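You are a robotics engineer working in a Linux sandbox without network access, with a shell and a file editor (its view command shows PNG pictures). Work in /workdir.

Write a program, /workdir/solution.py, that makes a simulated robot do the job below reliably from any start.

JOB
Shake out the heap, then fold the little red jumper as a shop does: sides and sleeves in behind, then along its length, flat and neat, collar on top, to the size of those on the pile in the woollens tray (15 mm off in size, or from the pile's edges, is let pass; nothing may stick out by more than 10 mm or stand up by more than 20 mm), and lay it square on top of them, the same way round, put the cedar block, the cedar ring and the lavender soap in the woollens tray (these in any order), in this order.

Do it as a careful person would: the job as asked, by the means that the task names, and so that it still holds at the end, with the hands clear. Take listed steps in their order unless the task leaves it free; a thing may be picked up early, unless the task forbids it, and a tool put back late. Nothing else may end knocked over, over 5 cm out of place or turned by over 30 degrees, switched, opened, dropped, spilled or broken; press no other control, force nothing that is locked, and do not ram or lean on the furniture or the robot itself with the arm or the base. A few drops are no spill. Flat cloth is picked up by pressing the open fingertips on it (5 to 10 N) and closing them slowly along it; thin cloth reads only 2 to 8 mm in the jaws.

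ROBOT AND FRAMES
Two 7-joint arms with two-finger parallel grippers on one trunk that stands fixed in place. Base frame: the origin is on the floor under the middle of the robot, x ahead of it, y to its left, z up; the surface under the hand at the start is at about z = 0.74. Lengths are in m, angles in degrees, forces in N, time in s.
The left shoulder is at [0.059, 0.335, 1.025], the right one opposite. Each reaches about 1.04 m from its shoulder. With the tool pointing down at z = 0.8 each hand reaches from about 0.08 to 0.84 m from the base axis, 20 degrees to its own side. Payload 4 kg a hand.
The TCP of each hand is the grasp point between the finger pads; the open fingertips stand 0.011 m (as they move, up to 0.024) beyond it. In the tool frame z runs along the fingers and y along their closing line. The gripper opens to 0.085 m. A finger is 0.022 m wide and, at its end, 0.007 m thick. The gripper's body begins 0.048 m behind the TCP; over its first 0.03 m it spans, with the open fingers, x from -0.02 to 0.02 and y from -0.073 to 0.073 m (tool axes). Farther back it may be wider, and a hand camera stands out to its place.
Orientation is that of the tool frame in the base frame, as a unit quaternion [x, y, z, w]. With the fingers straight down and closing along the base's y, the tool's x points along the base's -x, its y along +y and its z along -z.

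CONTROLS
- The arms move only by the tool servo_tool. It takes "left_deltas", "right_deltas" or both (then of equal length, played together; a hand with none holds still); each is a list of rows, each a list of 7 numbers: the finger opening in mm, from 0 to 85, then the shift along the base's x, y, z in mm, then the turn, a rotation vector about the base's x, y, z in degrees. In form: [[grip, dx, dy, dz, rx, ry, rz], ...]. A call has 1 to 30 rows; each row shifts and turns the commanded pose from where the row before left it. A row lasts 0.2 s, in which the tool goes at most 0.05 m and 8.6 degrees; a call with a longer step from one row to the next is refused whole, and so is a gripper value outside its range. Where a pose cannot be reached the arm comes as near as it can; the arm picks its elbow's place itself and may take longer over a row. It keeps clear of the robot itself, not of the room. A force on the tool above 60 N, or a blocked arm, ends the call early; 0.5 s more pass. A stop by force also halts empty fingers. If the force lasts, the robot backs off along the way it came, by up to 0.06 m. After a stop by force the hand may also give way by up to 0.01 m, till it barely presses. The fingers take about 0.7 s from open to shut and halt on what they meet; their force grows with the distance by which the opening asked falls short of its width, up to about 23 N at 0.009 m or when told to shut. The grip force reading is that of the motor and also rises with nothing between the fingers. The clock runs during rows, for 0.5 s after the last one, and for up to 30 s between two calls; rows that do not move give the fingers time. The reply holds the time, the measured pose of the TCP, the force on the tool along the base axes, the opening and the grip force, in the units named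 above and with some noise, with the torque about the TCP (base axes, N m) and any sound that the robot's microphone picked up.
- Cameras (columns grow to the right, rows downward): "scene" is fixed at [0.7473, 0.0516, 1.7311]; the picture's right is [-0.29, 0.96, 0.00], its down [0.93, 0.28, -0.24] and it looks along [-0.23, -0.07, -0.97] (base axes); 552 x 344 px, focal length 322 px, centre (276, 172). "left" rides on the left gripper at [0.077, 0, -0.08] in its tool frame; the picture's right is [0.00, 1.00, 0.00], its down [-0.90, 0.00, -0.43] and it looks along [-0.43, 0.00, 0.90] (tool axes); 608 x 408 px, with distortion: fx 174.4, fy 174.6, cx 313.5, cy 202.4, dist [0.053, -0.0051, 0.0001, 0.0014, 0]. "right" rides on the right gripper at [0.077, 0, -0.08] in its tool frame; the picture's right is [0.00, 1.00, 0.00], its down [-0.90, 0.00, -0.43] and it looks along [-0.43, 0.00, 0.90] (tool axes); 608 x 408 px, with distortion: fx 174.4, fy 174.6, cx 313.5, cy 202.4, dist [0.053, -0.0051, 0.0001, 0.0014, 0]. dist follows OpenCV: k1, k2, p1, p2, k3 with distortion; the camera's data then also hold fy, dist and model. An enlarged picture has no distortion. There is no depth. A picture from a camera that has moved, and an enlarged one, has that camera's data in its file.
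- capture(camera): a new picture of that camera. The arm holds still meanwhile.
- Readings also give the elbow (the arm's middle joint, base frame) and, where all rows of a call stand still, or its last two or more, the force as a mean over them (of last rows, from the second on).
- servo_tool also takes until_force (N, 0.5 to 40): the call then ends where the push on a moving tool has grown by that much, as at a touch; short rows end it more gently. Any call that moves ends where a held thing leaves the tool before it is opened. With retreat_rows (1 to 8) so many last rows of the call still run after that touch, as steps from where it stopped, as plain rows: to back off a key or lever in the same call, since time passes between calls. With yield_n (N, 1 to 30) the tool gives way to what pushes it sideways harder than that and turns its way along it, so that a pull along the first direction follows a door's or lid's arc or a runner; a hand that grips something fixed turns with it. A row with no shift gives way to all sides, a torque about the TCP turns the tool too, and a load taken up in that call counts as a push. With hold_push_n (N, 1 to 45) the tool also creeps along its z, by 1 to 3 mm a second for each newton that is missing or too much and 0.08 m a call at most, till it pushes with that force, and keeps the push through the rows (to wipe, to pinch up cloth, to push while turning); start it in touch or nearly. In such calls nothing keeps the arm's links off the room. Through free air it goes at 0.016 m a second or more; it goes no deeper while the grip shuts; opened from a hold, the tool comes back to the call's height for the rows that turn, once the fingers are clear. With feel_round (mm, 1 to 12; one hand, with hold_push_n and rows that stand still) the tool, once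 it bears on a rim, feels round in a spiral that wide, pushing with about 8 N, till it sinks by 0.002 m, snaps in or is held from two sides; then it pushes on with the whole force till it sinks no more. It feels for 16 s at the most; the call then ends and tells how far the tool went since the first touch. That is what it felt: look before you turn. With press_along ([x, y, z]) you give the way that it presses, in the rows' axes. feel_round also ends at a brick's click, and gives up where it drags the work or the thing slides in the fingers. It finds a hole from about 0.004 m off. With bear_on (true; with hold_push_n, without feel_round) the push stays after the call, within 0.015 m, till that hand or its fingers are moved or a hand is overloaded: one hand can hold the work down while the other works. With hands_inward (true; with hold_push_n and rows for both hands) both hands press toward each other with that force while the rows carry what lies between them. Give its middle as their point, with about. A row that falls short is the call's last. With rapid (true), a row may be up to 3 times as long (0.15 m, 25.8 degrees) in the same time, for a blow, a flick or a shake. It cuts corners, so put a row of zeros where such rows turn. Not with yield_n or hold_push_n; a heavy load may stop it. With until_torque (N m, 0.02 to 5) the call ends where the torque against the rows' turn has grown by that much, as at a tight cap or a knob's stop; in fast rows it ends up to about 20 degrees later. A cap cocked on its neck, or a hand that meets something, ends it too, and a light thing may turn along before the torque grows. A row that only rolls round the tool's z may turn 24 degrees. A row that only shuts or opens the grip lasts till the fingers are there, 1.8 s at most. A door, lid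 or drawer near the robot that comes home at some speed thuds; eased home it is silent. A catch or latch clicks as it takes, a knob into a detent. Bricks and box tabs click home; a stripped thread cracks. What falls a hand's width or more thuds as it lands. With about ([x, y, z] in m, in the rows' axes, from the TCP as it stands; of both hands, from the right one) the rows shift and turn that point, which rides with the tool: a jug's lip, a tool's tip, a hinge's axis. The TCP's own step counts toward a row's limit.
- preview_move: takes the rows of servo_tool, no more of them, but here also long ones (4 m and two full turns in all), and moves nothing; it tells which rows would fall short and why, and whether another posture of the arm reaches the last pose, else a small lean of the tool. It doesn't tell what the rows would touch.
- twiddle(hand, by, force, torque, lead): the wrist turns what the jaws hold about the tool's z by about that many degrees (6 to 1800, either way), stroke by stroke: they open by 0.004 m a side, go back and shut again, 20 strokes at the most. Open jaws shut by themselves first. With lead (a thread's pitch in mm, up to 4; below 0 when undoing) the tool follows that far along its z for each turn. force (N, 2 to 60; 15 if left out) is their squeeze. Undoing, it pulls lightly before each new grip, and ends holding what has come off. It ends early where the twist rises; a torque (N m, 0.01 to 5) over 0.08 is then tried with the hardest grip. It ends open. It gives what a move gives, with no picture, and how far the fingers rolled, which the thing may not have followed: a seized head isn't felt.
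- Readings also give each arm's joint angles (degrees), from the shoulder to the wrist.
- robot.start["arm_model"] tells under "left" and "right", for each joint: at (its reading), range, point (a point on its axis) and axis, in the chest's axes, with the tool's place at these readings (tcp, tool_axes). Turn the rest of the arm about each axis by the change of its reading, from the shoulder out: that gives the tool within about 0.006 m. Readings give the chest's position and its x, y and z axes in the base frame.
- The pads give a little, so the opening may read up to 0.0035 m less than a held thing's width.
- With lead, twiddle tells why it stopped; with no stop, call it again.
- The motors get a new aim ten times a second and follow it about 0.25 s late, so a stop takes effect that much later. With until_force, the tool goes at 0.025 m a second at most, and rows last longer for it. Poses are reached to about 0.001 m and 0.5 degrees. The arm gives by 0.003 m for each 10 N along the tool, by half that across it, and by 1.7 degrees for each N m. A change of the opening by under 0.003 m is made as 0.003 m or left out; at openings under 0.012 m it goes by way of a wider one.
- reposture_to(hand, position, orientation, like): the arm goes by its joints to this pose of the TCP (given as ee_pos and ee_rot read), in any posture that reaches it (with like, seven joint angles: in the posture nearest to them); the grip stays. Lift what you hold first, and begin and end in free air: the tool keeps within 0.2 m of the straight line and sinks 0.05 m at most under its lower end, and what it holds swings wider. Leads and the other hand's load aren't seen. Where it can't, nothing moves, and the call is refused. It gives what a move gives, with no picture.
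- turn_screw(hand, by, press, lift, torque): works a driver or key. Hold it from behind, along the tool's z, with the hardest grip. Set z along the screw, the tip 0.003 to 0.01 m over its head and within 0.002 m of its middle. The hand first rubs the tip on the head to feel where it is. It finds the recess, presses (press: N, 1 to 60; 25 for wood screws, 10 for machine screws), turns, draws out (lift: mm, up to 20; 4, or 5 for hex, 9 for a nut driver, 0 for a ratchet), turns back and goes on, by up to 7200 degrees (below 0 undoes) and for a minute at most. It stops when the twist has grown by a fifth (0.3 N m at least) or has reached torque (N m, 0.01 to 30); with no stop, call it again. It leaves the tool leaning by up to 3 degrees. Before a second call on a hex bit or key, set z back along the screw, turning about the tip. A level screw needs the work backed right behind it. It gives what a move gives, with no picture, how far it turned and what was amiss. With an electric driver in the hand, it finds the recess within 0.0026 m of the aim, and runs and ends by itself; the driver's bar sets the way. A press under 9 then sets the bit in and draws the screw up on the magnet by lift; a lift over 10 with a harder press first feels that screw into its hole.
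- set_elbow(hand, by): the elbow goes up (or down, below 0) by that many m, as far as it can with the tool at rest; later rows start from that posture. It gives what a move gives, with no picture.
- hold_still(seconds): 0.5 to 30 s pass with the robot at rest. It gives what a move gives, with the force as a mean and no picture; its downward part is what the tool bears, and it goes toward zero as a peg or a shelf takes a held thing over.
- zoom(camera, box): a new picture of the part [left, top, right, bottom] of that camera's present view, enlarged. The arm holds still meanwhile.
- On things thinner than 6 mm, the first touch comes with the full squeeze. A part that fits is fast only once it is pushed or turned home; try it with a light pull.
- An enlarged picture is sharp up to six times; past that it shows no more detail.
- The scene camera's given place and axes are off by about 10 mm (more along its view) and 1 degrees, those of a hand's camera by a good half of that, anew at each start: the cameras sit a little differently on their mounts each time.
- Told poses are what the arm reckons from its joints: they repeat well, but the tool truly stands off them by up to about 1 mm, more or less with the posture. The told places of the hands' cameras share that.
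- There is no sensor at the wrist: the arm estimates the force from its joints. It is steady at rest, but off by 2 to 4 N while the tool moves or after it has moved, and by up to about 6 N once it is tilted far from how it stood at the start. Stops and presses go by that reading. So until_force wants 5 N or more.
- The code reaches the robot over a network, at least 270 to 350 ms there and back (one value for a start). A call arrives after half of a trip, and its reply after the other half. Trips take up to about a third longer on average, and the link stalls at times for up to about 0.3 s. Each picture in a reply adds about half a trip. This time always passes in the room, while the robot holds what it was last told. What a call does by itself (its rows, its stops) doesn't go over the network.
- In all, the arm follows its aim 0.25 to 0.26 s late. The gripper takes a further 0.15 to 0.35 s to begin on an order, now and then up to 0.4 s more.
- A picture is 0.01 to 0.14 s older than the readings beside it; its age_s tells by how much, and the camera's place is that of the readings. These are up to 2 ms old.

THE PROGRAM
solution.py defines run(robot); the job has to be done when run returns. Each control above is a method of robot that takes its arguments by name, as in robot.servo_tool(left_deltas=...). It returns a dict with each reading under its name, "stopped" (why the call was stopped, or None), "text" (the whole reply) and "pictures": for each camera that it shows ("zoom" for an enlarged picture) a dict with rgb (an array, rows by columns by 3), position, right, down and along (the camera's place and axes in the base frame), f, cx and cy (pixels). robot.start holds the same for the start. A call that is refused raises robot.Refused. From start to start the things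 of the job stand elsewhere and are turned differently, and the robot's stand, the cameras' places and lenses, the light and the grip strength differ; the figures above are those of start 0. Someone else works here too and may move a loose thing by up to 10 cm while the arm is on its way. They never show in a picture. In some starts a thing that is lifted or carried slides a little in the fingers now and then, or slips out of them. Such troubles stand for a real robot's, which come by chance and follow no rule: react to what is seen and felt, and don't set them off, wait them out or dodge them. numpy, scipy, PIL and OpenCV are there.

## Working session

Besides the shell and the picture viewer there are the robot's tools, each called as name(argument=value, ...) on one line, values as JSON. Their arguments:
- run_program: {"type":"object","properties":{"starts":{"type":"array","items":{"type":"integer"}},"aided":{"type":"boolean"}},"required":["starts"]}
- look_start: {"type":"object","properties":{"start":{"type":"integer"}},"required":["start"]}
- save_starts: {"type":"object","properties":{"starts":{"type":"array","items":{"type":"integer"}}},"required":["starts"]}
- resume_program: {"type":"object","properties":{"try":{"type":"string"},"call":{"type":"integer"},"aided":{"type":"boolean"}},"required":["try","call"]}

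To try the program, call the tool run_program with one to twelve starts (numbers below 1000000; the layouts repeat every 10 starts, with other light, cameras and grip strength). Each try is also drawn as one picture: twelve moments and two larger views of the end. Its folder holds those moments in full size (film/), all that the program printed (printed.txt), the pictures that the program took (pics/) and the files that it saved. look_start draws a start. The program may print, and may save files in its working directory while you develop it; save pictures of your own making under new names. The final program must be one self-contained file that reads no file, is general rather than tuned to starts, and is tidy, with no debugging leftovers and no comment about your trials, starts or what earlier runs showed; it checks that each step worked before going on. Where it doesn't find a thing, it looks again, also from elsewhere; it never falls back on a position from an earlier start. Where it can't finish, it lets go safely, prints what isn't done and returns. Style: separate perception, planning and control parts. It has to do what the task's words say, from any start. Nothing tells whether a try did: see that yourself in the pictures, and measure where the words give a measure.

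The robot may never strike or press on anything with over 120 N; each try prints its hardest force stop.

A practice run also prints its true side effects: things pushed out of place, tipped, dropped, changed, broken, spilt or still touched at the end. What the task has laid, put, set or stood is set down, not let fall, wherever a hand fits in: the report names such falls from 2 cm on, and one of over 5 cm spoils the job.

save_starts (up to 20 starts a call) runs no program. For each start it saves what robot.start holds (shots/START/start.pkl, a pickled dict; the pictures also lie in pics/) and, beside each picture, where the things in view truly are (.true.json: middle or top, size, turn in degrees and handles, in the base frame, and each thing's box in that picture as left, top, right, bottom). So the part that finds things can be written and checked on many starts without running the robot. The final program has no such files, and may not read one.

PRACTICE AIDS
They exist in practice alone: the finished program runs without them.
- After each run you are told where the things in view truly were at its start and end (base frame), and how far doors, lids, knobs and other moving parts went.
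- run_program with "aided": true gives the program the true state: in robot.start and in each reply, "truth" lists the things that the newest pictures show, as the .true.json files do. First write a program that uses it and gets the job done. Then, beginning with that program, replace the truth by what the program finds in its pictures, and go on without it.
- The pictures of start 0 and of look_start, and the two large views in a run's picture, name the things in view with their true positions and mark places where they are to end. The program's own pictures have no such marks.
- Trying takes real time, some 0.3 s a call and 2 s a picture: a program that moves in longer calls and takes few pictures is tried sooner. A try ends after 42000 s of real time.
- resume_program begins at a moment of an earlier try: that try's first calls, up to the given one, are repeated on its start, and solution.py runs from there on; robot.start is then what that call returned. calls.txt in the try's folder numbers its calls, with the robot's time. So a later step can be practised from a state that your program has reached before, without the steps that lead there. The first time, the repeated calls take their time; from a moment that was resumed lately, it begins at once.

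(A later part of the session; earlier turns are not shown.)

```bash
cd /workdir/dev; grep -n "SHORT\|Trace\|Setback\|FAILED" /tmp/log.txt; awk '{print substr($0,1,230)}' /tmp/log.txt | sed -n 25,75p
```

```text
[23] servo n3r 0s t=34.3 L[0.44,0.12,1.0] w85.0 F[0,0,0] q[-25,17,-56,107,5,46,29] R[0.4,-0.36,1.13] w85.0 F[0,0,0] q[-79,-19,-48,103,-25,73,34]
[24] repos n0 0s t=38.3 L[0.44,0.12,1.0] w85.0 F[0,0,0] q[-28,19,-61,107,10,46,25]
[25] repos n0 0s t=42.3 R[0.4,-0.36,1.13] w85.0 F[0,0,0] q[-100,26,-124,103,30,74,-27]
[26] capture right T [[0.6,-0.575,0.745],[0.6,-0.205,0.745],[0.33,-0.237,0.745],[0.33,-0.543,0.745]] [0.274, -0.39, 0.745] 1 0.75
[27] servo n10r 0s t=45.7 L[0.463,-0.328,0.846] w85.0 F[0,0,0] q[49,68,-35,35,34,67,-4] R[0.36,-0.71,1.04] w85.0 F[0,0,0] q[-85,57,-88,60,45,109,18]
[28] servo n2 0s t=46.9 L[0.463,-0.328,0.788] w85.0 F[0,0,0] q[49,72,-34,37,35,61,-5]
[29] servo n1 0s t=48.0 L[0.463,-0.328,0.788] w5.0 F[0,0,0] q[49,72,-34,37,35,61,-5]
[30] servo n17r 0s t=52.2 L[0.41,-0.389,1.317] w5.0 F[0,0,0] q[45,30,-34,64,49,19,-34] R[0.36,-0.71,1.04] w85.0 F[0,0,0] q[-85,57,-88,60,45,109,18]
[31] capture right T [[0.6,-0.575,0.745],[0.6,-0.205,0.745],[0.33,-0.237,0.745],[0.33,-0.543,0.745]] [0.274, -0.39, 0.745] 1 0.75
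lowest 0.22455954514538767 L 0.3354404548546124
[32] servo n7r 0s t=55.0 L[0.416,-0.221,0.922] w5.0 F[0,0,0] q[28,48,-51,82,49,46,-25]
[33] capture right T [[0.6,-0.575,0.745],[0.6,-0.205,0.745],[0.33,-0.237,0.745],[0.33,-0.543,0.745]] [0.274, -0.39, 0.745] 1 0.75
end [ 0.419 -0.395] -88.79536263012552
[34] servo n7r 0s t=57.7 R[0.419,-0.4,0.79] w70.0 F[0,0,0] q[-68,83,-92,114,69,76,47]
[35] servo n9 0s t=60.4 R[0.419,-0.402,0.763] w5.0 F[0,0,0] q[-69,85,-89,115,73,75,47]
pinch {'right': (70, 5.0, np.int64(0))}
[36] servo n14r 0s t=64.0 L[0.42,0.02,0.98] w85.0 F[0,0,0] q[-38,67,-92,117,46,29,27] R[0.404,-0.296,1.548] w5.0 F[0,0,0] q[-88,33,-140,50,18,82,13]
[37] capture left T [[0.6,-0.575,0.745],[0.6,-0.205,0.745],[0.33,-0.237,0.745],[0.33,-0.543,0.745]] [0.274, -0.39, 0.745] 1 0.75
lowest 0.10983032774317047 L 0.6801696722568296
[38] servo n7r 0s t=66.8 R[0.404,-0.476,1.258] w5.0 F[0,0,0] q[-101,73,-135,93,28,70,28]
[39] capture left T [[0.6,-0.575,0.745],[0.6,-0.205,0.745],[0.33,-0.237,0.745],[0.33,-0.543,0.745]] [0.274, -0.39, 0.745] 1 0.75
end [ 0.407 -0.297] 89.8769804083578
[40] servo n6r 0s t=69.3 L[0.407,-0.292,0.79] w70.0 F[0,0,0] q[37,69,-52,61,49,53,8]
[41] servo n9 0s t=72.0 L[0.407,-0.29,0.763] w5.0 F[0,0,0] q[37,71,-51,62,50,51,7]
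pinch {'left': (70, 5.0, np.int64(0))}
[42] servo n6r 0s t=74.0 L[0.392,-0.149,1.162] w5.0 F[0,0,0] q[45,37,-51,47,49,100,14] R[0.392,-0.781,1.162] w5.0 F[0,0,0] q[-85,60,-122,48,74,114,110]
[43] servo n24 0s t=79.7 L[0.392,-0.149,1.162] w5.0 F[0,0,0] q[45,37,-51,47,49,100,14] R[0.39,-0.863,1.162] w5.0 F[0,0,0] q[-84,61,-119,38,81,109,122]
span 0.7070358001859369
[44] servo n16r 0s t=83.7 L[0.549,-0.145,0.795] w5.0 F[0,0,0] q[21,69,-53,58,47,63,25] R[0.546,-0.858,0.794] w5.0 F[0,0,0] q[-63,88,-104,33,94,93,120]
[45] servo n8 0s t=86.2 L[0.549,-0.145,0.87] w50.0 F[0,0,0] q[22,64,-55,54,44,71,27] R[0.546,-0.858,0.869] w50.0 F[0,0,0] q[-63,82,-105,30,92,97,120]
[46] servo n5r 0s t=88.0 L[0.44,0.12,1.0] w85.0 F[0,0,0] q[-35,27,-77,107,25,49,11] R[0.38,-0.503,1.13] w85.0 F[0,0,0] q[-91,52,-130,98,52,97,-29]
[47] repos n0 0s t=92.0 L[0.44,0.12,1.0] w85.0 F[0,0,0] q[-28,19,-61,107,10,46,25]
[48] repos n0 0s t=96.0 R[0.38,-0.504,1.13] w85.0 F[0,0,0] q[-113,31,-115,98,29,76,-2]
[49] capture right T [[0.36,-0.335,0.745],[0.36,-0.705,0.745],[0.63,-0.673,0.745],[0.63,-0.367,0.745]] [0.686, -0.52, 0.745] 1 0.75
[50] zoom right
hem (Frame(origin=array([ 0.329, -0.519]), angle=-0.3390243244514437), 0.2535044378309776)
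[51] servo n9r 0s t=99.7 L[0.344,-0.402,0.796] w44.0 F[0,0,0] q[56,74,-41,35,36,61,13] R[0.342,-0.632,0.795] w44.0 F[0,0,0] q[-92,79,-89,102,70,85,80]
[52] servo n8 0s t=102.1 L[0.344,-0.402,0.763] w5.0 F[0,0,0] q[56,76,-40,36,36,58,13] R[0.342,-0.633,0.762] w5.0 F[0,0,0] q[-92,82,-86,103,73,83,80]
pinch {'left': (44, 5.0, np.int64(0)), 'right': (44, 5.0, np.int64(0))}
[53] servo n28r 0s t=108.6 L[0.265,-0.274,0.775] w5.0 F[0,0,0] q[72,54,-18,85,61,42,-35] R[0.265,-0.506,0.775] w5.0 F[0,0,0] q[-119,83,-87,142,85,56,71]
[54] servo n7 0s t=110.8 L[0.265,-0.274,0.825] w30.0 F[0,0,0] q[70,50,-21,84,58,47,-29] R[0.265,-0.505,0.825] w30.0 F[0,0,0] q[-120,77,-96,140,73,57,75]
[55] servo n5r 0s t=112.7 L[0.44,0.12,1.0] w85.0 F[0,0,0] q[-23,17,-54,107,4,46,31] R[0.41,-0.39,1.13] w85.0 F[0,0,0] q[-118,17,-122,101,16,68,-6]
[56] repos n0 0s t=116.7 L[0.44,0.12,1.0] w85.0 F[0,0,0] q[-28,19,-61,107,10,46,25]
[57] repos n0 0s t=120.7 R[0.41,-0.39,1.13] w85.0 F[0,0,0] q[-101,26,-119,101,29,73,-21]
[58] capture right T [[0.295,-0.205,0.745],[0.295,-0.575,0.745],[0.565,-0.543,0.745],[0.565,-0.237,0.745]] [0.621, -0.39, 0.745] 1 0.75
[59] zoom right
hem (Frame(origin=array([ 0.263, -0.388]), angle=-0.34104227885886473), 0.2520044642461716)
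shoulder edge left 0.0020000000000000018
shoulder edge right 0.0020000000000000018
[60] servo n8r 0s t=124.1 L[0.584,-0.296,0.796] w44.0 F[0,0,0] q[39,73,-34,37,32,52,3] R[0.585,-0.479,0.795] w44.0 F[0,0,0] q[-54,70,-72,85,61,67,39]
[61] servo n8 0s t=126.6 L[0.583,-0.295,0.763] w5.0 F[0,0,0] q[39,75,-34,38,33,49,3] R[0.585,-0.479,0.762] w5.0 F[0,0,0] q[-54,72,-70,86,63,64,39]
```

run_program(starts=[0,1,2,3,4,5,6,7,8,9,10,11], aided=true)

```text
start 0: the program ran to its end; ended at 347 s after 125 calls; force stops 0; side effects: none; picture: runs/006_start0/film.png
truly, at the start (base frame, m): little red jumper middle [0.471, -0.312, 0.764], its own corners (two of the hem, then the upper outer ends) [[0.484, -0.216, 0.745], [0.559, -0.398, 0.743], [0.496, -0.355, 0.748], [0.416, -0.318, 0.743]], the middle of its top edge [0.537, -0.288, 0.741], 20% lying open; cedar block middle [0.666, 0.179, 0.75], turned -82.0 degrees; woollens tray top [0.415, 0.075, 0.745], turned -88.0 degrees; cedar ring middle [0.631, -0.098, 0.748], turned 74.0 degrees; lavender soap middle [0.717, -0.227, 0.75], turned -65.0 degrees; folded jumper middle [0.435, 0.045, 0.783], turned -87.0 degrees; folded jumper middle [0.439, 0.053, 0.758], turned -90.0 degrees; woollens tray middle [0.415, 0.075, 0.751], turned -88.0 degrees
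truly, at the end (base frame, m): little red jumper middle [0.528, -0.357, 0.763], its own corners (two of the hem, then the upper outer ends) [[0.552, -0.488, 0.747], [0.553, -0.345, 0.807], [0.465, -0.396, 0.776], [0.526, -0.392, 0.755]], the middle of its top edge [0.517, -0.371, 0.774], 19% lying open; cedar block middle [0.666, 0.179, 0.75], turned -82.0 degrees; woollens tray top [0.415, 0.075, 0.745], turned -88.0 degrees; cedar ring middle [0.631, -0.098, 0.748], turned 74.0 degrees; lavender soap middle [0.717, -0.227, 0.75], turned -65.0 degrees; folded jumper middle [0.435, 0.045, 0.783], turned -87.0 degrees; folded jumper middle [0.439, 0.053, 0.758], turned -90.0 degrees; woollens tray middle [0.415, 0.075, 0.751], turned -88.0 degrees
EXC <run_path>.Setback: the fingers don't get hold of the cloth

start 1: the program ran to its end; ended at 109 s after 46 calls; force stops 0; side effects: jumper is still touched; picture: runs/006_start1/film.png
truly, at the start (base frame, m): little red jumper middle [0.471, -0.312, 0.764], its own corners (two of the hem, then the upper outer ends) [[0.484, -0.216, 0.745], [0.559, -0.398, 0.743], [0.496, -0.355, 0.748], [0.416, -0.318, 0.743]], the middle of its top edge [0.537, -0.288, 0.741], 20% lying open; cedar block middle [0.66, 0.085, 0.75], turned -47.0 degrees; woollens tray top [0.418, 0.028, 0.745], turned -93.0 degrees; cedar ring middle [0.698, -0.065, 0.748], turned 66.0 degrees; lavender soap middle [0.693, 0.004, 0.75], turned -81.0 degrees; folded jumper middle [0.435, -0.004, 0.783], turned -92.0 degrees; folded jumper middle [0.444, 0.004, 0.758], turned -95.0 degrees; woollens tray middle [0.418, 0.028, 0.751], turned -93.0 degrees
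truly, at the end (base frame, m): little red jumper middle [0.396, -0.188, 0.833], its own corners (two of the hem, then the upper outer ends) [[0.395, -0.14, 1.152], [0.323, -0.273, 0.744], [0.419, -0.267, 0.741], [0.436, -0.106, 0.891]], the middle of its top edge [0.43, -0.122, 0.742], 18% lying open; cedar block middle [0.66, 0.085, 0.75], turned -47.0 degrees; woollens tray top [0.418, 0.028, 0.745], turned -93.0 degrees; cedar ring middle [0.698, -0.065, 0.748], turned 66.0 degrees; lavender soap middle [0.693, 0.004, 0.75], turned -81.0 degrees; folded jumper middle [0.435, -0.004, 0.783], turned -92.0 degrees; folded jumper middle [0.444, 0.004, 0.758], turned -95.0 degrees
EXC <run_path>.Setback: a cuff slipped out of the fingers

start 2: the program ran to its end; ended at 179 s after 63 calls; force stops 0; side effects: jumper is still touched; picture: runs/006_start2/film.png
truly, at the start (base frame, m): little red jumper middle [0.464, -0.33, 0.763], its own corners (two of the hem, then the upper outer ends) [[0.377, -0.369, 0.742], [0.375, -0.301, 0.743], [0.463, -0.256, 0.753], [0.527, -0.364, 0.745]], the middle of its top edge [0.486, -0.276, 0.742], 20% lying open; cedar block middle [0.716, 0.087, 0.75], turned -68.0 degrees; woollens tray top [0.417, 0.051, 0.745], turned -93.0 degrees; cedar ring middle [0.626, -0.067, 0.748], turned 59.0 degrees; lavender soap middle [0.699, -0.081, 0.75], turned -91.0 degrees; folded jumper middle [0.434, 0.019, 0.783], turned -92.0 degrees; folded jumper middle [0.443, 0.027, 0.758], turned -95.0 degrees; woollens tray middle [0.417, 0.051, 0.751], turned -93.0 degrees
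truly, at the end (base frame, m): little red jumper middle [0.479, -0.381, 0.762], its own corners (two of the hem, then the upper outer ends) [[0.642, -0.554, 0.744], [0.543, -0.27, 0.744], [0.545, -0.253, 0.8], [0.555, -0.497, 0.782]], the middle of its top edge [0.567, -0.378, 0.832], 66% lying open; cedar block middle [0.716, 0.087, 0.75], turned -68.0 degrees; woollens tray top [0.417, 0.051, 0.745], turned -93.0 degrees; cedar ring middle [0.626, -0.067, 0.748], turned 59.0 degrees; lavender soap middle [0.699, -0.081, 0.75], turned -91.0 degrees; folded jumper middle [0.434, 0.019, 0.783], turned -92.0 degrees; folded jumper middle [0.443, 0.027, 0.758], turned -95.0 degrees; woollens tray middle [0.417, 0.051, 0.751], turned -93.0 degrees
EXC <run_path>.Setback: a move ended early: fell short

start 3: the simulator could not run this start; take another

start 4: the simulator could not run this start; take another

start 5: the program ran to its end; ended at 337 s after 124 calls; force stops 1, the hardest at 82 N; side effects: jumper is still touched; picture: runs/006_start5/film.png
truly, at the start (base frame, m): little red jumper middle [0.459, -0.318, 0.764], its own corners (two of the hem, then the upper outer ends) [[0.446, -0.414, 0.745], [0.371, -0.232, 0.743], [0.435, -0.275, 0.748], [0.514, -0.312, 0.743]], the middle of its top edge [0.393, -0.342, 0.741], 20% lying open; cedar block middle [0.636, 0.142, 0.75], turned -99.0 degrees; woollens tray top [0.413, 0.005, 0.745], turned -93.0 degrees; cedar ring middle [0.697, 0.074, 0.748], turned 53.0 degrees; lavender soap middle [0.679, -0.115, 0.75], turned -91.0 degrees; folded jumper middle [0.431, -0.026, 0.783], turned -91.0 degrees; folded jumper middle [0.438, -0.018, 0.758], turned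 -94.0 degrees; woollens tray middle [0.413, 0.005, 0.751], turned -93.0 degrees
truly, at the end (base frame, m): little red jumper middle [0.496, -0.289, 0.751], its own corners (two of the hem, then the upper outer ends) [[0.513, -0.191, 0.756], [0.628, -0.29, 0.753], [0.414, -0.322, 0.749], [0.401, -0.266, 0.767]], the middle of its top edge [0.37, -0.36, 0.745], 48% lying open; cedar block middle [0.636, 0.142, 0.75], turned -99.0 degrees; woollens tray top [0.413, 0.005, 0.745], turned -93.0 degrees; cedar ring middle [0.697, 0.074, 0.748], turned 53.0 degrees; lavender soap middle [0.679, -0.115, 0.75], turned -91.0 degrees; folded jumper middle [0.431, -0.026, 0.783], turned -91.0 degrees; folded jumper middle [0.438, -0.018, 0.758], turned -94.0 degrees; woollens tray middle [0.413, 0.005, 0.751], turned -93.0 degrees
EXC <run_path>.Setback: a move ended early: stopped in row 3 (right hand): the held thing left the tool; the commanded pose is now the measured one

start 6: the program ran to its end; ended at 341 s after 125 calls; force stops 0; side effects: none; picture: runs/006_start6/film.png
truly, at the start (base frame, m): little red jumper middle [0.459, -0.318, 0.764], its own corners (two of the hem, then the upper outer ends) [[0.446, -0.414, 0.745], [0.371, -0.232, 0.743], [0.435, -0.275, 0.748], [0.514, -0.312, 0.743]], the middle of its top edge [0.393, -0.342, 0.741], 20% lying open; cedar block middle [0.639, 0.173, 0.75], turned -99.0 degrees; woollens tray top [0.429, 0.065, 0.745], turned -85.0 degrees; cedar ring middle [0.694, 0.071, 0.748], turned 86.0 degrees; lavender soap middle [0.692, -0.176, 0.75], turned -76.0 degrees; folded jumper middle [0.451, 0.037, 0.783], turned -84.0 degrees; folded jumper middle [0.453, 0.049, 0.758],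 turned -86.0 degrees; woollens tray middle [0.429, 0.065, 0.751], turned -85.0 degrees
truly, at the end (base frame, m): little red jumper middle [0.507, -0.38, 0.755], its own corners (two of the hem, then the upper outer ends) [[0.523, -0.247, 0.758], [0.603, -0.428, 0.753], [0.382, -0.445, 0.763], [0.458, -0.267, 0.743]], the middle of its top edge [0.465, -0.345, 0.741], 33% lying open; cedar block middle [0.639, 0.173, 0.75], turned -99.0 degrees; woollens tray top [0.429, 0.065, 0.745], turned -85.0 degrees; cedar ring middle [0.694, 0.071, 0.748], turned 86.0 degrees; lavender soap middle [0.692, -0.176, 0.75], turned -76.0 degrees; folded jumper middle [0.451, 0.037, 0.783], turned -84.0 degrees; folded jumper middle [0.453, 0.049, 0.758], turned -86.0 degrees; woollens tray middle [0.429, 0.065, 0.751], turned -85.0 degrees
EXC <run_path>.Setback: the fingers don't get hold of the cloth

start 7: the program ran to its end; ended at 356 s after 135 calls; force stops 0; side effects: none; picture: runs/006_start7/film.png
truly, at the start (base frame, m): little red jumper middle [0.464, -0.33, 0.763], its own corners (two of the hem, then the upper outer ends) [[0.377, -0.369, 0.742], [0.375, -0.301, 0.743], [0.463, -0.256, 0.753], [0.527, -0.364, 0.745]], the middle of its top edge [0.486, -0.276, 0.742], 20% lying open; cedar block middle [0.706, -0.055, 0.75], turned -114.0 degrees; woollens tray top [0.442, 0.087, 0.745], turned -93.0 degrees; cedar ring middle [0.68, 0.065, 0.748], turned 74.0 degrees; lavender soap middle [0.741, -0.14, 0.75], turned -107.0 degrees; folded jumper middle [0.459, 0.056, 0.783], turned -92.0 degrees; folded jumper middle [0.468, 0.063, 0.758], turned -95.0 degrees; woollens tray middle [0.442, 0.087, 0.751], turned -93.0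 degrees
truly, at the end (base frame, m): little red jumper middle [0.431, 0.048, 0.811], its own corners (two of the hem, then the upper outer ends) [[0.514, 0.066, 0.813], [0.496, 0.048, 0.814], [0.433, 0.056, 0.821], [0.445, -0.005, 0.813]], the middle of its top edge [0.492, 0.064, 0.823], 26% lying open; cedar block middle [0.706, -0.055, 0.75], turned -114.0 degrees; cedar ring middle [0.68, 0.065, 0.748], turned 74.0 degrees; lavender soap middle [0.741, -0.14, 0.75], turned -107.0 degrees; folded jumper middle [0.459, 0.056, 0.783], turned -92.0 degrees; folded jumper middle [0.468, 0.063, 0.758], turned -95.0 degrees; woollens tray middle [0.442, 0.087, 0.751], turned -93.0 degrees

start 8: the program ran to its end; ended at 365 s after 137 calls; force stops 0; side effects: none; picture: runs/006_start8/film.png
truly, at the start (base frame, m): little red jumper middle [0.459, -0.317, 0.764], its own corners (two of the hem, then the upper outer ends) [[0.446, -0.414, 0.745], [0.371, -0.232, 0.743], [0.435, -0.275, 0.748], [0.514, -0.312, 0.743]], the middle of its top edge [0.393, -0.341, 0.741], 20% lying open; cedar block middle [0.69, 0.035, 0.75], turned -121.0 degrees; woollens tray top [0.418, 0.036, 0.745], turned -89.0 degrees; cedar ring middle [0.648, -0.092, 0.748], turned 117.0 degrees; lavender soap middle [0.737, -0.231, 0.75], turned -110.0 degrees; folded jumper middle [0.438, 0.006, 0.783], turned -87.0 degrees; folded jumper middle [0.443, 0.015, 0.758], turned -90.0 degrees; woollens tray middle [0.418, 0.036, 0.751], turned -89.0 degrees
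truly, at the end (base frame, m): little red jumper middle [0.408, 0.044, 0.798], its own corners (two of the hem, then the upper outer ends) [[0.503, 0.093, 0.829], [0.494, 0.115, 0.751], [0.442, -0.014, 0.805], [0.345, 0.002, 0.772]], the middle of its top edge [0.406, -0.085, 0.812], 30% lying open; cedar block middle [0.69, 0.035, 0.75], turned -121.0 degrees; cedar ring middle [0.648, -0.092, 0.748], turned 117.0 degrees; lavender soap middle [0.737, -0.231, 0.75], turned -110.0 degrees; folded jumper middle [0.438, 0.006, 0.783], turned -87.0 degrees; folded jumper middle [0.443, 0.015, 0.758], turned -90.0 degrees; woollens tray middle [0.418, 0.036, 0.751], turned -89.0 degrees

start 9: the program ran to its end; ended at 356 s after 135 calls; force stops 0; side effects: none; picture: runs/006_start9/film.png
truly, at the start (base frame, m): little red jumper middle [0.471, -0.312, 0.764], its own corners (two of the hem, then the upper outer ends) [[0.484, -0.216, 0.745], [0.559, -0.398, 0.743], [0.496, -0.355, 0.748], [0.416, -0.318, 0.743]], the middle of its top edge [0.537, -0.288, 0.741], 20% lying open; cedar block middle [0.661, 0.156, 0.75], turned -52.0 degrees; woollens tray top [0.422, 0.082, 0.745], turned -83.0 degrees; cedar ring middle [0.654, -0.016, 0.748], turned 75.0 degrees; lavender soap middle [0.697, -0.087, 0.75], turned -78.0 degrees; folded jumper middle [0.445, 0.054, 0.783], turned -82.0 degrees; folded jumper middle [0.447, 0.069, 0.758], turned -85.0 degrees; woollens tray middle [0.422, 0.082, 0.751], turned -83.0 degrees
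truly, at the end (base frame, m): little red jumper middle [0.378, 0.013, 0.778], its own corners (two of the hem, then the upper outer ends) [[0.346, -0.278, 0.755], [0.268, -0.009, 0.747], [0.328, 0.142, 0.746], [0.43, -0.076, 0.743]], the middle of its top edge [0.334, -0.02, 0.755], 51% lying open; cedar block middle [0.661, 0.156, 0.75], turned -52.0 degrees; cedar ring middle [0.654, -0.016, 0.748], turned 75.0 degrees; lavender soap middle [0.697, -0.087, 0.75], turned -78.0 degrees; folded jumper middle [0.445, 0.054, 0.783], turned -82.0 degrees; folded jumper middle [0.447, 0.069, 0.758], turned -85.0 degrees; woollens tray middle [0.422, 0.082, 0.751], turned -83.0 degrees

start 10: the program ran to its end; ended at 128 s after 50 calls; force stops 0; side effects: none; picture: runs/006_start10/film.png
truly, at the start (base frame, m): little red jumper middle [0.471, -0.312, 0.764], its own corners (two of the hem, then the upper outer ends) [[0.484, -0.216, 0.745], [0.559, -0.398, 0.743], [0.496, -0.355, 0.748], [0.416, -0.318, 0.743]], the middle of its top edge [0.537, -0.288, 0.741], 20% lying open; cedar block middle [0.666, 0.179, 0.75], turned -82.0 degrees; woollens tray top [0.415, 0.075, 0.745], turned -88.0 degrees; cedar ring middle [0.631, -0.098, 0.748], turned 74.0 degrees; lavender soap middle [0.717, -0.227, 0.75], turned -65.0 degrees; folded jumper middle [0.435, 0.045, 0.783], turned -87.0 degrees; folded jumper middle [0.439, 0.053, 0.758], turned -90.0 degrees; woollens tray middle [0.415, 0.075, 0.751], turned -88.0 degrees
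truly, at the end (base frame, m): little red jumper middle [0.521, -0.52, 0.748], its own corners (two of the hem, then the upper outer ends) [[0.564, -0.897, 0.748], [0.526, -0.157, 0.745], [0.447, -0.373, 0.742], [0.468, -0.687, 0.741]], the middle of its top edge [0.415, -0.536, 0.742], 48% lying open; cedar block middle [0.666, 0.179, 0.75], turned -82.0 degrees; woollens tray top [0.415, 0.075, 0.745], turned -88.0 degrees; cedar ring middle [0.631, -0.098, 0.748], turned 74.0 degrees; lavender soap middle [0.717, -0.227, 0.75], turned -65.0 degrees; folded jumper middle [0.435, 0.045, 0.783], turned -87.0 degrees; folded jumper middle [0.439, 0.053, 0.758], turned -90.0 degrees; woollens tray middle [0.415, 0.075, 0.751], turned -88.0 degrees
EXC <run_path>.Setback: the hem doesn't show

start 11: the program ran to its end; ended at 334 s after 123 calls; force stops 0; side effects: none; picture: runs/006_start11/film.png
truly, at the start (base frame, m): little red jumper middle [0.471, -0.312, 0.764], its own corners (two of the hem, then the upper outer ends) [[0.484, -0.216, 0.745], [0.559, -0.398, 0.743], [0.496, -0.355, 0.748], [0.416, -0.318, 0.743]], the middle of its top edge [0.537, -0.288, 0.741], 20% lying open; cedar block middle [0.66, 0.085, 0.75], turned -47.0 degrees; woollens tray top [0.418, 0.028, 0.745], turned -93.0 degrees; cedar ring middle [0.698, -0.065, 0.748], turned 66.0 degrees; lavender soap middle [0.693, 0.004, 0.75], turned -81.0 degrees; folded jumper middle [0.435, -0.004, 0.783], turned -92.0 degrees; folded jumper middle [0.444, 0.004, 0.758], turned -95.0 degrees; woollens tray middle [0.418, 0.028, 0.751], turned -93.0 degrees
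truly, at the end (base frame, m): little red jumper middle [0.541, -0.408, 0.76], its own corners (two of the hem, then the upper outer ends) [[0.597, -0.444, 0.749], [0.576, -0.381, 0.777], [0.533, -0.397, 0.813], [0.408, -0.414, 0.75]], the middle of its top edge [0.513, -0.395, 0.742], 26% lying open; cedar block middle [0.66, 0.085, 0.75], turned -47.0 degrees; woollens tray top [0.418, 0.028, 0.745], turned -93.0 degrees; cedar ring middle [0.698, -0.065, 0.748], turned 66.0 degrees; lavender soap middle [0.693, 0.004, 0.75], turned -81.0 degrees; folded jumper middle [0.435, -0.004, 0.783], turned -92.0 degrees; folded jumper middle [0.444, 0.004, 0.758], turned -95.0 degrees; woollens tray middle [0.418, 0.028, 0.751], turned -93.0 degrees
EXC <run_path>.Setback: the fingers don't get hold of the cloth
```

```bash
cd /workdir/runs; ls; for s in 7; do cat 006_start$s/log.txt | cut -c1-250 | sed -n '28,200p'; done
```

```text
002_start0
003_start0
003_start1
003_start2
003_start3
003_start4
003_start5
003_start6
003_start7
003_start8
003_start9
004_start0
004_start1
004_start2
004_start3
004_start4
004_start5
004_start6
004_start8
005_start0
005_start1
005_start11
005_start13
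005_start14
005_start16
005_start3
005_start4
006_start0
006_start1
006_start10
006_start11
006_start2
006_start3
006_start4
006_start5
006_start6
006_start7
006_start8
006_start9
[26] capture right T [[0.377,-0.369,0.742],[0.375,-0.301,0.743],[0.463,-0.256,0.753],[0.527,-0.364,0.745]] [0.486, -0.276, 0.742] 0.2 0.81
[27] servo n10r 12s t=62.6 L[0.482,-0.304,0.845] w85.2 F[-0.7,-0.3,0.7] q[47,66,-30,38,28,65,-1] R[0.359,-0.711,1.041] w85.2 F[0.7,1.4,1.4] q[-62,35,-9,61,-3,97,54]
[28] servo n2 68s t=64.5 L[0.482,-0.304,0.787] w85.2 F[-1.2,0.4,-0.8] q[47,70,-29,42,29,58,-2]
[29] servo n1 206s t=68.0 L[0.481,-0.305,0.787] w8.4 F[0.1,0.2,-1.9] q[47,70,-29,42,29,59,-2]
[30] servo n17r 366s t=73.5 L[0.41,-0.39,1.317] w8.4 F[1.4,3.1,-0.9] q[52,28,-20,64,29,16,-21] R[0.359,-0.711,1.041] w85.2 F[1.5,1.0,1.0] q[-62,35,-9,61,-3,97,54]
[31] capture right T [[0.382,-0.448,1.007],[0.369,-0.4,1.064],[0.392,-0.355,1.225],[0.492,-0.453,1.173]] [0.417, -0.403, 1.174] 0.12 1.349
lowest 0.24304732529633777 L 0.3169526747036623
[32] servo n8r 164s t=77.0 L[0.416,-0.222,0.903] w8.4 F[0.0,0.7,-0.5] q[45,40,-17,83,13,34,0]
[33] capture right T [[0.396,-0.467,0.742],[0.371,-0.313,0.748],[0.373,-0.164,0.831],[0.487,-0.294,0.744]] [0.413, -0.173, 0.756] 0.22 0.915
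end [ 0.418 -0.453] -92.05129318901938
[34] servo n6r 138s t=80.1 R[0.417,-0.458,0.79] w70.5 F[1.3,0.7,1.0] q[-55,44,-33,111,10,40,108]
[35] servo n9 205s t=83.7 R[0.42,-0.461,0.766] w4.5 F[2.8,0.8,8.7] q[-54,46,-32,111,12,36,107]
pinch {'right': (70, 4.5, np.float64(8.7))}
[36] servo n14r 308s t=89.0 L[0.42,0.02,0.979] w85.2 F[0.5,0.7,-1.4] q[-38,52,-77,117,0,22,70] R[0.404,-0.296,1.549] w4.5 F[2.2,0.1,-0.9] q[-90,-1,-37,49,-80,109,51]
[37] capture left T [[0.415,-0.282,1.528],[0.49,-0.24,0.825],[0.4,-0.315,1.033],[0.487,-0.286,1.321]] [0.465, -0.279, 1.162] 0.08 1.561
lowest 0.043388735800861 L 0.746611264199139
[38] servo n6r 143s t=92.2 R[0.404,-0.475,1.326] w4.5 F[2.1,0.6,1.7] q[-99,12,-38,82,-62,105,97]
[39] capture left T [[0.416,-0.461,1.305],[0.469,-0.222,0.746],[0.407,-0.461,0.806],[0.485,-0.473,1.099]] [0.47, -0.46, 0.94] 0.15 1.338
end [ 0.446 -0.236] 83.7365936861117
[40] servo n6r 119s t=95.5 L[0.447,-0.232,0.79] w70.5 F[-1.6,0.9,-2.6] q[38,59,-25,66,12,45,39]
[41] servo n9 96s t=98.8 L[0.446,-0.231,0.766] w4.8 F[-3.3,-1.3,4.0] q[38,61,-25,67,12,42,40]
pinch {'left': (70, 4.8, np.float64(4.0))}
[42] servo n7r 80s t=101.4 L[0.391,-0.15,1.162] w4.8 F[-0.1,1.3,-1.2] q[58,31,-15,47,26,93,24] R[0.391,-0.847,1.162] w4.5 F[0.4,1.6,0.0] q[-74,42,-26,30,-1,100,146]
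[43] servo n23 191s t=107.0 L[0.391,-0.152,1.162] w4.8 F[1.2,-1.8,0.4] q[58,31,-15,47,25,92,24] R[0.389,-0.954,1.164] w4.5 F[1.1,4.7,-1.0] q[-80,42,-26,35,-2,79,151]
     text: stopped in row 23 (right hand): the force on the tool changed by as much as was asked; the commanded pose now lies on the row's line, as far along as the tool got
span 0.798418569138228
[44] servo n16r 161s t=111.3 L[0.549,-0.146,0.798] w4.8 F[-0.7,-2.9,0.3] q[32,60,-22,60,15,54,41] R[0.544,-0.945,0.794] w3.9 F[-0.1,3.0,2.3] q[-59,70,-16,36,8,59,140]
[45] servo n8 58s t=115.2 L[0.55,-0.143,0.867] w50.7 F[0.8,-0.9,-0.3] q[32,56,-23,55,13,63,41] R[0.543,-0.946,0.867] w50.1 F[0.2,2.4,-0.6] q[-59,67,-16,31,8,67,141]
[46] servo n5r 6s t=118.1 L[0.44,0.12,1.0] w85.2 F[-1.3,0.3,0.9] q[-3,12,-28,108,-9,46,42] R[0.379,-0.551,1.129] w85.2 F[0.3,0.1,1.0] q[-55,-1,-8,95,-15,72,49]
[47] repos n0 4s t=120.2 L[0.44,0.12,1.0] w85.2 F[-0.5,-1.1,-0.7] q[-23,17,-54,107,4,46,30]
[48] repos n0 2s t=121.3 R[0.38,-0.55,1.13] w85.2 F[0.5,1.0,-0.6] q[-55,0,-8,95,-15,72,49]
[49] capture right T [[0.55,-0.978,0.75],[0.562,-0.292,0.748],[0.513,-0.455,0.742],[0.461,-0.745,0.742]] [0.427, -0.593, 0.742] 0.58 0.77
[50] zoom right
hem (Frame(origin=array([ 0.368, -0.575]), angle=-15.410391438149688), 0.24272669816070913)
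[51] servo n10r 9s t=126.0 L[0.403,-0.463,0.796] w32.4 F[-0.7,-0.7,-1.1] q[52,76,-36,38,26,38,17] R[0.346,-0.681,0.796] w31.5 F[2.0,-0.5,-0.4] q[-66,43,-16,97,4,47,126]
[52] servo n8 322s t=134.7 L[0.406,-0.464,0.768] w2.7 F[-0.7,0.5,5.8] q[53,78,-35,38,26,35,17] R[0.35,-0.683,0.767] w3.3 F[2.5,-0.8,8.5] q[-66,46,-15,98,4,43,126]
pinch {'left': (32, 2.7, np.float64(5.8)), 'right': (32, 3.3, np.float64(8.5))}
[53] servo n28r 189s t=142.1 L[0.266,-0.279,0.776] w2.7 F[1.2,3.1,0.2] q[77,53,-8,84,52,38,-29] R[0.265,-0.5,0.776] w3.3 F[2.1,2.3,1.3] q[-101,45,-41,143,-5,3,167]
[54] servo n7 73s t=145.6 L[0.266,-0.28,0.825] w30.0 F[-0.6,2.2,-1.6] q[76,49,-11,82,49,43,-24] R[0.265,-0.5,0.826] w30.3 F[2.6,1.8,0.5] q[-110,37,-52,141,2,15,155]
[55] servo n5r 11s t=150.6 L[0.44,0.12,0.999] w85.2 F[-0.5,1.6,0.0] q[-11,13,-36,108,-6,46,40] R[0.41,-0.389,1.131] w85.2 F[1.6,0.5,-0.1] q[-174,9,-159,102,-2,67,15]
[56] repos n0 4s t=152.3 L[0.44,0.12,1.0] w85.2 F[-1.0,-1.0,-1.3] q[-23,16,-53,107,3,46,31]
[57] repos n0 15s t=159.8 R[0.41,-0.39,1.13] w85.2 F[1.2,0.7,0.2] q[-51,-9,-29,101,-13,68,24]
[58] capture right T [[0.625,-0.484,0.748],[0.689,-0.205,0.748],[0.561,-0.254,0.751],[0.556,-0.498,0.752]] [0.598, -0.395, 0.742] 0.77 0.783
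[59] zoom right
hem (Frame(origin=array([ 0.263, -0.388]), angle=-1.0479766460064894), 0.2460411550940208)
shoulder edge left -0.012
shoulder edge right -0.0030000000000000027
[60] servo n8r 27s t=164.4 L[0.577,-0.303,0.797] w32.4 F[-0.5,1.8,1.2] q[42,72,-27,36,25,52,6] R[0.585,-0.483,0.796] w32.4 F[1.8,1.7,0.3] q[-38,50,-28,86,16,47,69]
[61] servo n8 268s t=172.7 L[0.576,-0.304,0.767] w3.3 F[-2.2,-0.5,3.9] q[41,74,-29,38,27,48,5] R[0.586,-0.484,0.767] w3.3 F[2.7,0.2,9.2] q[-37,53,-27,86,17,44,69]
pinch {'left': (32, 3.3, np.float64(3.9)), 'right': (32, 3.3, np.float64(9.2))}
[62] servo n27r 237s t=180.1 L[0.29,-0.298,0.774] w3.3 F[0.2,1.9,1.4] q[72,55,-13,82,59,37,-16] R[0.291,-0.482,0.775] w2.4 F[2.4,0.4,1.2] q[-98,48,-45,142,38,4,134]
[63] servo n7 80s t=183.0 L[0.29,-0.298,0.824] w30.0 F[-0.1,2.4,-1.6] q[70,51,-17,81,55,42,-10] R[0.291,-0.482,0.824] w30.3 F[2.9,-0.1,-1.1] q[-108,44,-62,140,32,17,134]
[64] servo n5r 9s t=187.2 L[0.439,0.119,1.0] w85.2 F[0.5,-1.2,0.4] q[-16,14,-44,108,-2,45,36] R[0.39,-0.39,1.13] w85.2 F[1.4,1.8,0.6] q[-175,11,-161,104,-1,67,15]
[65] repos n0 3s t=188.6 L[0.44,0.12,1.0] w85.2 F[1.0,1.5,-0.1] q[-23,16,-54,107,3,46,31]
[66] repos n0 14s t=195.6 R[0.39,-0.391,1.13] w85.2 F[0.5,0.2,1.8] q[-49,-12,-25,103,-14,70,26]
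[67] capture right T [[0.629,-0.533,0.742],[0.589,-0.247,0.741],[0.341,-0.257,0.764],[0.353,-0.513,0.767]] [0.264, -0.388, 0.744] 0.7 0.77
[68] zoom right
hem (Frame(origin=array([ 0.624, -0.373]), angle=-172.71104767638985), 0.26010190310722453)
cuff op 1 [0.16  0.015] [0.105 0.287]
[69] servo n7r 6s t=199.3 R[0.616,-0.532,0.788] w66.3 F[3.5,1.0,1.5] q[-29,54,-18,72,18,56,4]
[70] servo n9 61s t=202.6 R[0.62,-0.53,0.766] w4.5 F[1.7,4.1,9.3] q[-29,56,-18,72,18,53,4]
pinch {'right': (66, 4.5, np.float64(9.3))}
[71] servo n10 66s t=205.4 R[0.572,-0.358,0.783] w3.9 F[1.1,0.3,1.4] q[-14,47,-18,92,19,45,-16]
   carried w 3.9
[72] servo n7 58s t=208.2 R[0.572,-0.359,0.834] w24.0 F[0.6,0.0,-0.8] q[-15,42,-20,90,17,51,-15]
[73] servo n3r 6s t=210.0 R[0.39,-0.389,1.13] w85.2 F[3.4,2.5,-0.9] q[-40,-12,-18,104,-12,68,24]
[74] repos n0 3s t=211.3 R[0.39,-0.39,1.13] w85.2 F[1.6,2.2,0.7] q[-47,-12,-23,104,-14,69,26]
[75] capture right T [[0.586,-0.358,0.752],[0.589,-0.247,0.741],[0.341,-0.257,0.764],[0.362,-0.478,0.773]] [0.264, -0.389, 0.744] 0.64 0.777
[76] zoom right
sleeve op 1 1 0.0968159006111273 0.24
[77] servo n6r 19s t=214.9 R[0.396,-0.488,0.794] w36.3 F[3.2,0.5,0.2] q[-37,34,-16,119,19,29,14]
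[78] servo n8 236s t=223.2 R[0.399,-0.487,0.769] w6.3 F[1.2,2.3,21.1] q[-35,37,-14,120,20,25,13]
pinch {'right': (36, 6.3, np.float64(21.1))}
[79] servo n4 47s t=225.3 R[0.396,-0.483,0.775] w4.8 F[1.5,-1.2,-0.4] q[7,36,21,130,35,12,-17]
   carried w 4.8
[80] servo n7 51s t=228.3 R[0.396,-0.483,0.826] w23.7 F[-0.7,-0.8,-1.8] q[4,27,16,128,32,23,-11]
[81] servo n3r 4s t=230.5 R[0.39,-0.39,1.129] w85.2 F[1.6,0.9,-1.1] q[-7,-12,6,105,-3,67,14]
[82] repos n0 5s t=233.3 R[0.39,-0.39,1.13] w85.2 F[0.2,-1.0,-0.3] q[-48,-12,-25,104,-14,69,26]
[83] capture right T [[0.587,-0.36,0.75],[0.589,-0.247,0.741],[0.347,-0.266,0.764],[0.372,-0.474,0.759]] [0.268, -0.397, 0.744] 0.64 0.772
[84] zoom right
hem op 1 3 0.11800000000000001
[85] servo n7r 5s t=237.0 R[0.579,-0.489,0.794] w30.3 F[0.5,1.8,1.7] q[-29,49,-21,84,20,51,9]
[86] servo n8 60s t=240.8 R[0.58,-0.488,0.766] w2.7 F[1.3,3.9,8.5] q[-28,52,-20,84,21,47,9]
pinch {'right': (30, 2.7, np.float64(8.5))}
[87] servo n4 33s t=242.4 R[0.572,-0.436,0.774] w2.7 F[1.9,-0.1,1.5] q[-23,49,-19,89,20,46,3]
   carried w 2.7
[88] servo n7 67s t=245.2 R[0.572,-0.436,0.825] w24.0 F[-0.4,2.7,-2.2] q[-24,44,-21,87,18,52,5]
[89] servo n3r 4s t=247.0 R[0.39,-0.39,1.13] w84.9 F[1.3,1.3,1.2] q[-47,-12,-24,104,-13,69,26]
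[90] repos n0 2s t=248.1 R[0.39,-0.39,1.13] w84.9 F[1.1,1.2,1.3] q[-47,-12,-24,103,-13,69,25]
[91] capture right T [[0.589,-0.369,0.75],[0.589,-0.247,0.741],[0.348,-0.267,0.763],[0.371,-0.478,0.761]] [0.268, -0.397, 0.744] 0.62 0.771
[92] zoom right
sleeve op -1 1 -0.17537933961676383 0.24
[93] servo n6r 7s t=252.0 R[0.364,-0.24,0.794] w36.0 F[0.1,-1.2,-0.4] q[-2,31,-25,129,30,25,-40]
[94] servo n8 71s t=255.8 R[0.365,-0.241,0.766] w3.6 F[1.2,-2.7,15.4] q[3,35,-18,130,34,19,-44]
pinch {'right': (36, 3.6, np.float64(15.4))}
[95] servo n8 62s t=258.2 R[0.385,-0.4,0.776] w3.6 F[1.3,1.2,0.3] q[-57,48,-44,118,23,36,9]
   carried w 3.6
[96] servo n7 48s t=260.9 R[0.385,-0.4,0.827] w23.7 F[2.2,1.2,-1.3] q[-62,42,-50,117,19,44,9]
[97] servo n3r 12s t=264.4 R[0.39,-0.39,1.13] w85.2 F[2.0,1.4,0.5] q[-93,-22,-48,103,-31,78,48]
[98] repos n0 6s t=267.3 R[0.389,-0.39,1.129] w85.2 F[1.0,2.1,0.7] q[-49,-12,-25,104,-14,69,26]
[99] capture right T [[0.589,-0.369,0.75],[0.536,-0.228,0.741],[0.355,-0.403,0.754],[0.371,-0.477,0.761]] [0.269, -0.396, 0.742] 0.48 0.793
[100] zoom right
cuff op -1 [-0.154  0.069] [-0.004  0.271]
[101] servo n7r 6s t=271.0 R[0.528,-0.236,0.789] w66.0 F[1.5,-0.4,-0.3] q[-8,46,-31,98,32,45,6]
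[102] servo n9 40s t=274.2 R[0.528,-0.235,0.764] w4.5 F[1.0,2.3,6.6] q[-7,48,-29,99,33,41,5]
pinch {'right': (66, 4.5, np.float64(6.6))}
[103] servo n10 85s t=277.1 R[0.578,-0.398,0.785] w4.5 F[1.4,1.8,1.1] q[-26,50,-31,89,32,50,27]
   carried w 4.5
[104] servo n7 52s t=279.8 R[0.577,-0.398,0.835] w24.3 F[2.7,0.3,-1.0] q[-27,46,-35,87,30,56,28]
[105] servo n3r 5s t=281.7 R[0.391,-0.389,1.132] w85.2 F[3.8,-0.5,-1.2] q[-59,-13,-32,103,-16,70,30]
[106] repos n0 3s t=283.2 R[0.39,-0.39,1.13] w85.2 F[1.9,1.6,-1.1] q[-50,-12,-26,104,-14,70,27]
[107] capture right T [[0.59,-0.368,0.75],[0.581,-0.392,0.746],[0.357,-0.403,0.751],[0.371,-0.477,0.761]] [0.269, -0.396, 0.742] 0.45 0.782
[108] zoom right
hem op -1 0 0.079
[109] servo n7r 5s t=287.0 R[0.601,-0.304,0.794] w30.0 F[0.4,1.9,0.9] q[-13,50,-27,84,26,52,-15]
[110] servo n8 67s t=291.1 R[0.604,-0.306,0.766] w3.6 F[2.3,0.6,9.3] q[-12,53,-25,85,27,48,-16]
pinch {'right': (30, 3.6, np.float64(9.3))}
[111] servo n4 29s t=292.7 R[0.598,-0.28,0.774] w3.6 F[2.2,0.0,0.7] q[-10,52,-26,85,27,49,-18]
   carried w 3.6
[112] servo n7 40s t=295.3 R[0.598,-0.28,0.824] w23.7 F[0.9,0.5,0.6] q[-10,48,-28,83,24,55,-16]
[113] servo n4r 3s t=297.3 R[0.39,-0.39,1.129] w84.9 F[0.2,2.0,-1.3] q[-49,-12,-25,104,-15,69,27]
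[114] repos n0 3s t=298.4 R[0.39,-0.391,1.13] w84.9 F[0.6,1.9,-1.6] q[-49,-12,-25,104,-14,69,26]
[115] capture right T [[0.592,-0.332,0.75],[0.587,-0.358,0.747],[0.361,-0.402,0.75],[0.383,-0.47,0.76]] [0.272, -0.401, 0.742] 0.48 0.78
[116] zoom right
[117] servo n8r 8s t=303.3 L[0.288,-0.339,0.796] w39.9 F[-0.4,-0.2,-0.5] q[55,58,-29,71,33,36,-8] R[0.325,-0.486,0.796] w39.6 F[1.3,1.7,1.4] q[-60,39,-22,116,-2,44,139]
[118] servo n8 184s t=311.5 L[0.289,-0.339,0.767] w4.5 F[-0.3,-0.2,5.4] q[56,60,-27,72,34,32,-9] R[0.328,-0.488,0.769] w6.0 F[5.2,1.3,13.5] q[-59,43,-21,117,0,39,139]
pinch {'left': (40, 4.5, np.float64(5.4)), 'right': (40, 6.0, np.float64(13.5))}
[119] servo n13 149s t=315.7 L[0.554,-0.302,0.784] w3.9 F[-1.4,-0.1,-1.5] q[37,74,-37,39,24,51,29] R[0.575,-0.458,0.784] w2.1 F[2.8,0.3,0.4] q[-40,60,-28,72,2,65,119]
[120] servo n7 83s t=318.5 L[0.554,-0.302,0.834] w26.1 F[-0.9,0.2,0.1] q[37,70,-37,37,23,56,29] R[0.574,-0.458,0.834] w26.1 F[3.6,0.1,-1.9] q[-41,56,-29,71,1,70,118]
[121] servo n5r 11s t=321.8 L[0.44,0.119,1.001] w85.2 F[1.4,0.6,0.5] q[-21,16,-51,107,3,46,31] R[0.431,-0.389,1.131] w85.2 F[2.6,1.7,0.2] q[-29,-6,-14,100,-7,66,17]
[122] repos n0 2s t=323.0 L[0.44,0.12,1.001] w84.9 F[-0.6,0.7,-1.0] q[-23,16,-53,107,4,46,30]
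[123] repos n0 3s t=324.8 R[0.43,-0.391,1.13] w85.2 F[3.4,1.6,-0.8] q[-46,-6,-28,99,-10,67,20]
[124] capture right T [[0.586,-0.338,0.749],[0.581,-0.366,0.748],[0.544,-0.382,0.764],[0.538,-0.428,0.747]] [0.535, -0.357, 0.776] 0.28 0.788
[125] zoom right
[126] servo n8r 24s t=329.9 L[0.556,-0.283,0.798] w44.1 F[0.6,2.1,0.6] q[61,71,0,38,29,58,-71] R[0.59,-0.455,0.796] w44.4 F[0.2,1.0,-1.7] q[-26,50,-23,84,23,52,4]
[127] servo n8 269s t=338.4 L[0.556,-0.286,0.771] w6.3 F[1.6,-3.0,4.1] q[61,72,1,39,30,54,-73] R[0.591,-0.451,0.768] w5.7 F[1.2,6.1,10.0] q[-26,52,-23,84,23,48,3]
pinch {'left': (44, 6.3, np.float64(4.1)), 'right': (44, 5.7, np.float64(10.0))}
span 0.17408690358553683
[128] servo n21 118s t=343.6 L[0.368,0.152,1.013] w4.8 F[-0.8,-0.7,-1.1] q[-5,7,-27,107,-9,62,-5] R[0.358,-0.029,1.014] w4.5 F[1.2,4.4,-1.3] q[2,18,-48,99,7,59,-44]
[129] zoom scene
[130] servo n11 88s t=347.1 L[0.506,0.144,0.832] w4.8 F[-1.0,-2.3,-1.0] q[0,39,-22,100,3,40,-6] R[0.496,-0.038,0.831] w4.5 F[-1.0,3.7,1.2] q[6,44,-35,94,22,42,-40]
[131] servo n13r 43s t=352.1 L[0.391,0.109,1.05] w85.2 F[0.4,0.6,-0.7] q[17,14,-21,91,5,76,-39] R[0.42,-0.299,1.051] w50.4 F[0.5,1.3,-1.5] q[-28,11,-40,96,7,76,-13]
[132] capture left T [[0.514,0.066,0.813],[0.496,0.048,0.814],[0.433,0.056,0.821],[0.445,-0.005,0.813]] [0.492, 0.064, 0.823] 0.26 0.848
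[133] zoom left
[134] servo n5r 5s t=355.9 L[0.464,0.154,0.929] w85.2 F[-1.4,0.6,-0.6] q[-50,60,-79,110,20,41,64]
[135] capture left T [[0.514,0.066,0.813],[0.496,0.048,0.814],[0.433,0.056,0.821],[0.445,-0.005,0.813]] [0.492, 0.064, 0.823] 0.26 0.848
real 6112
```

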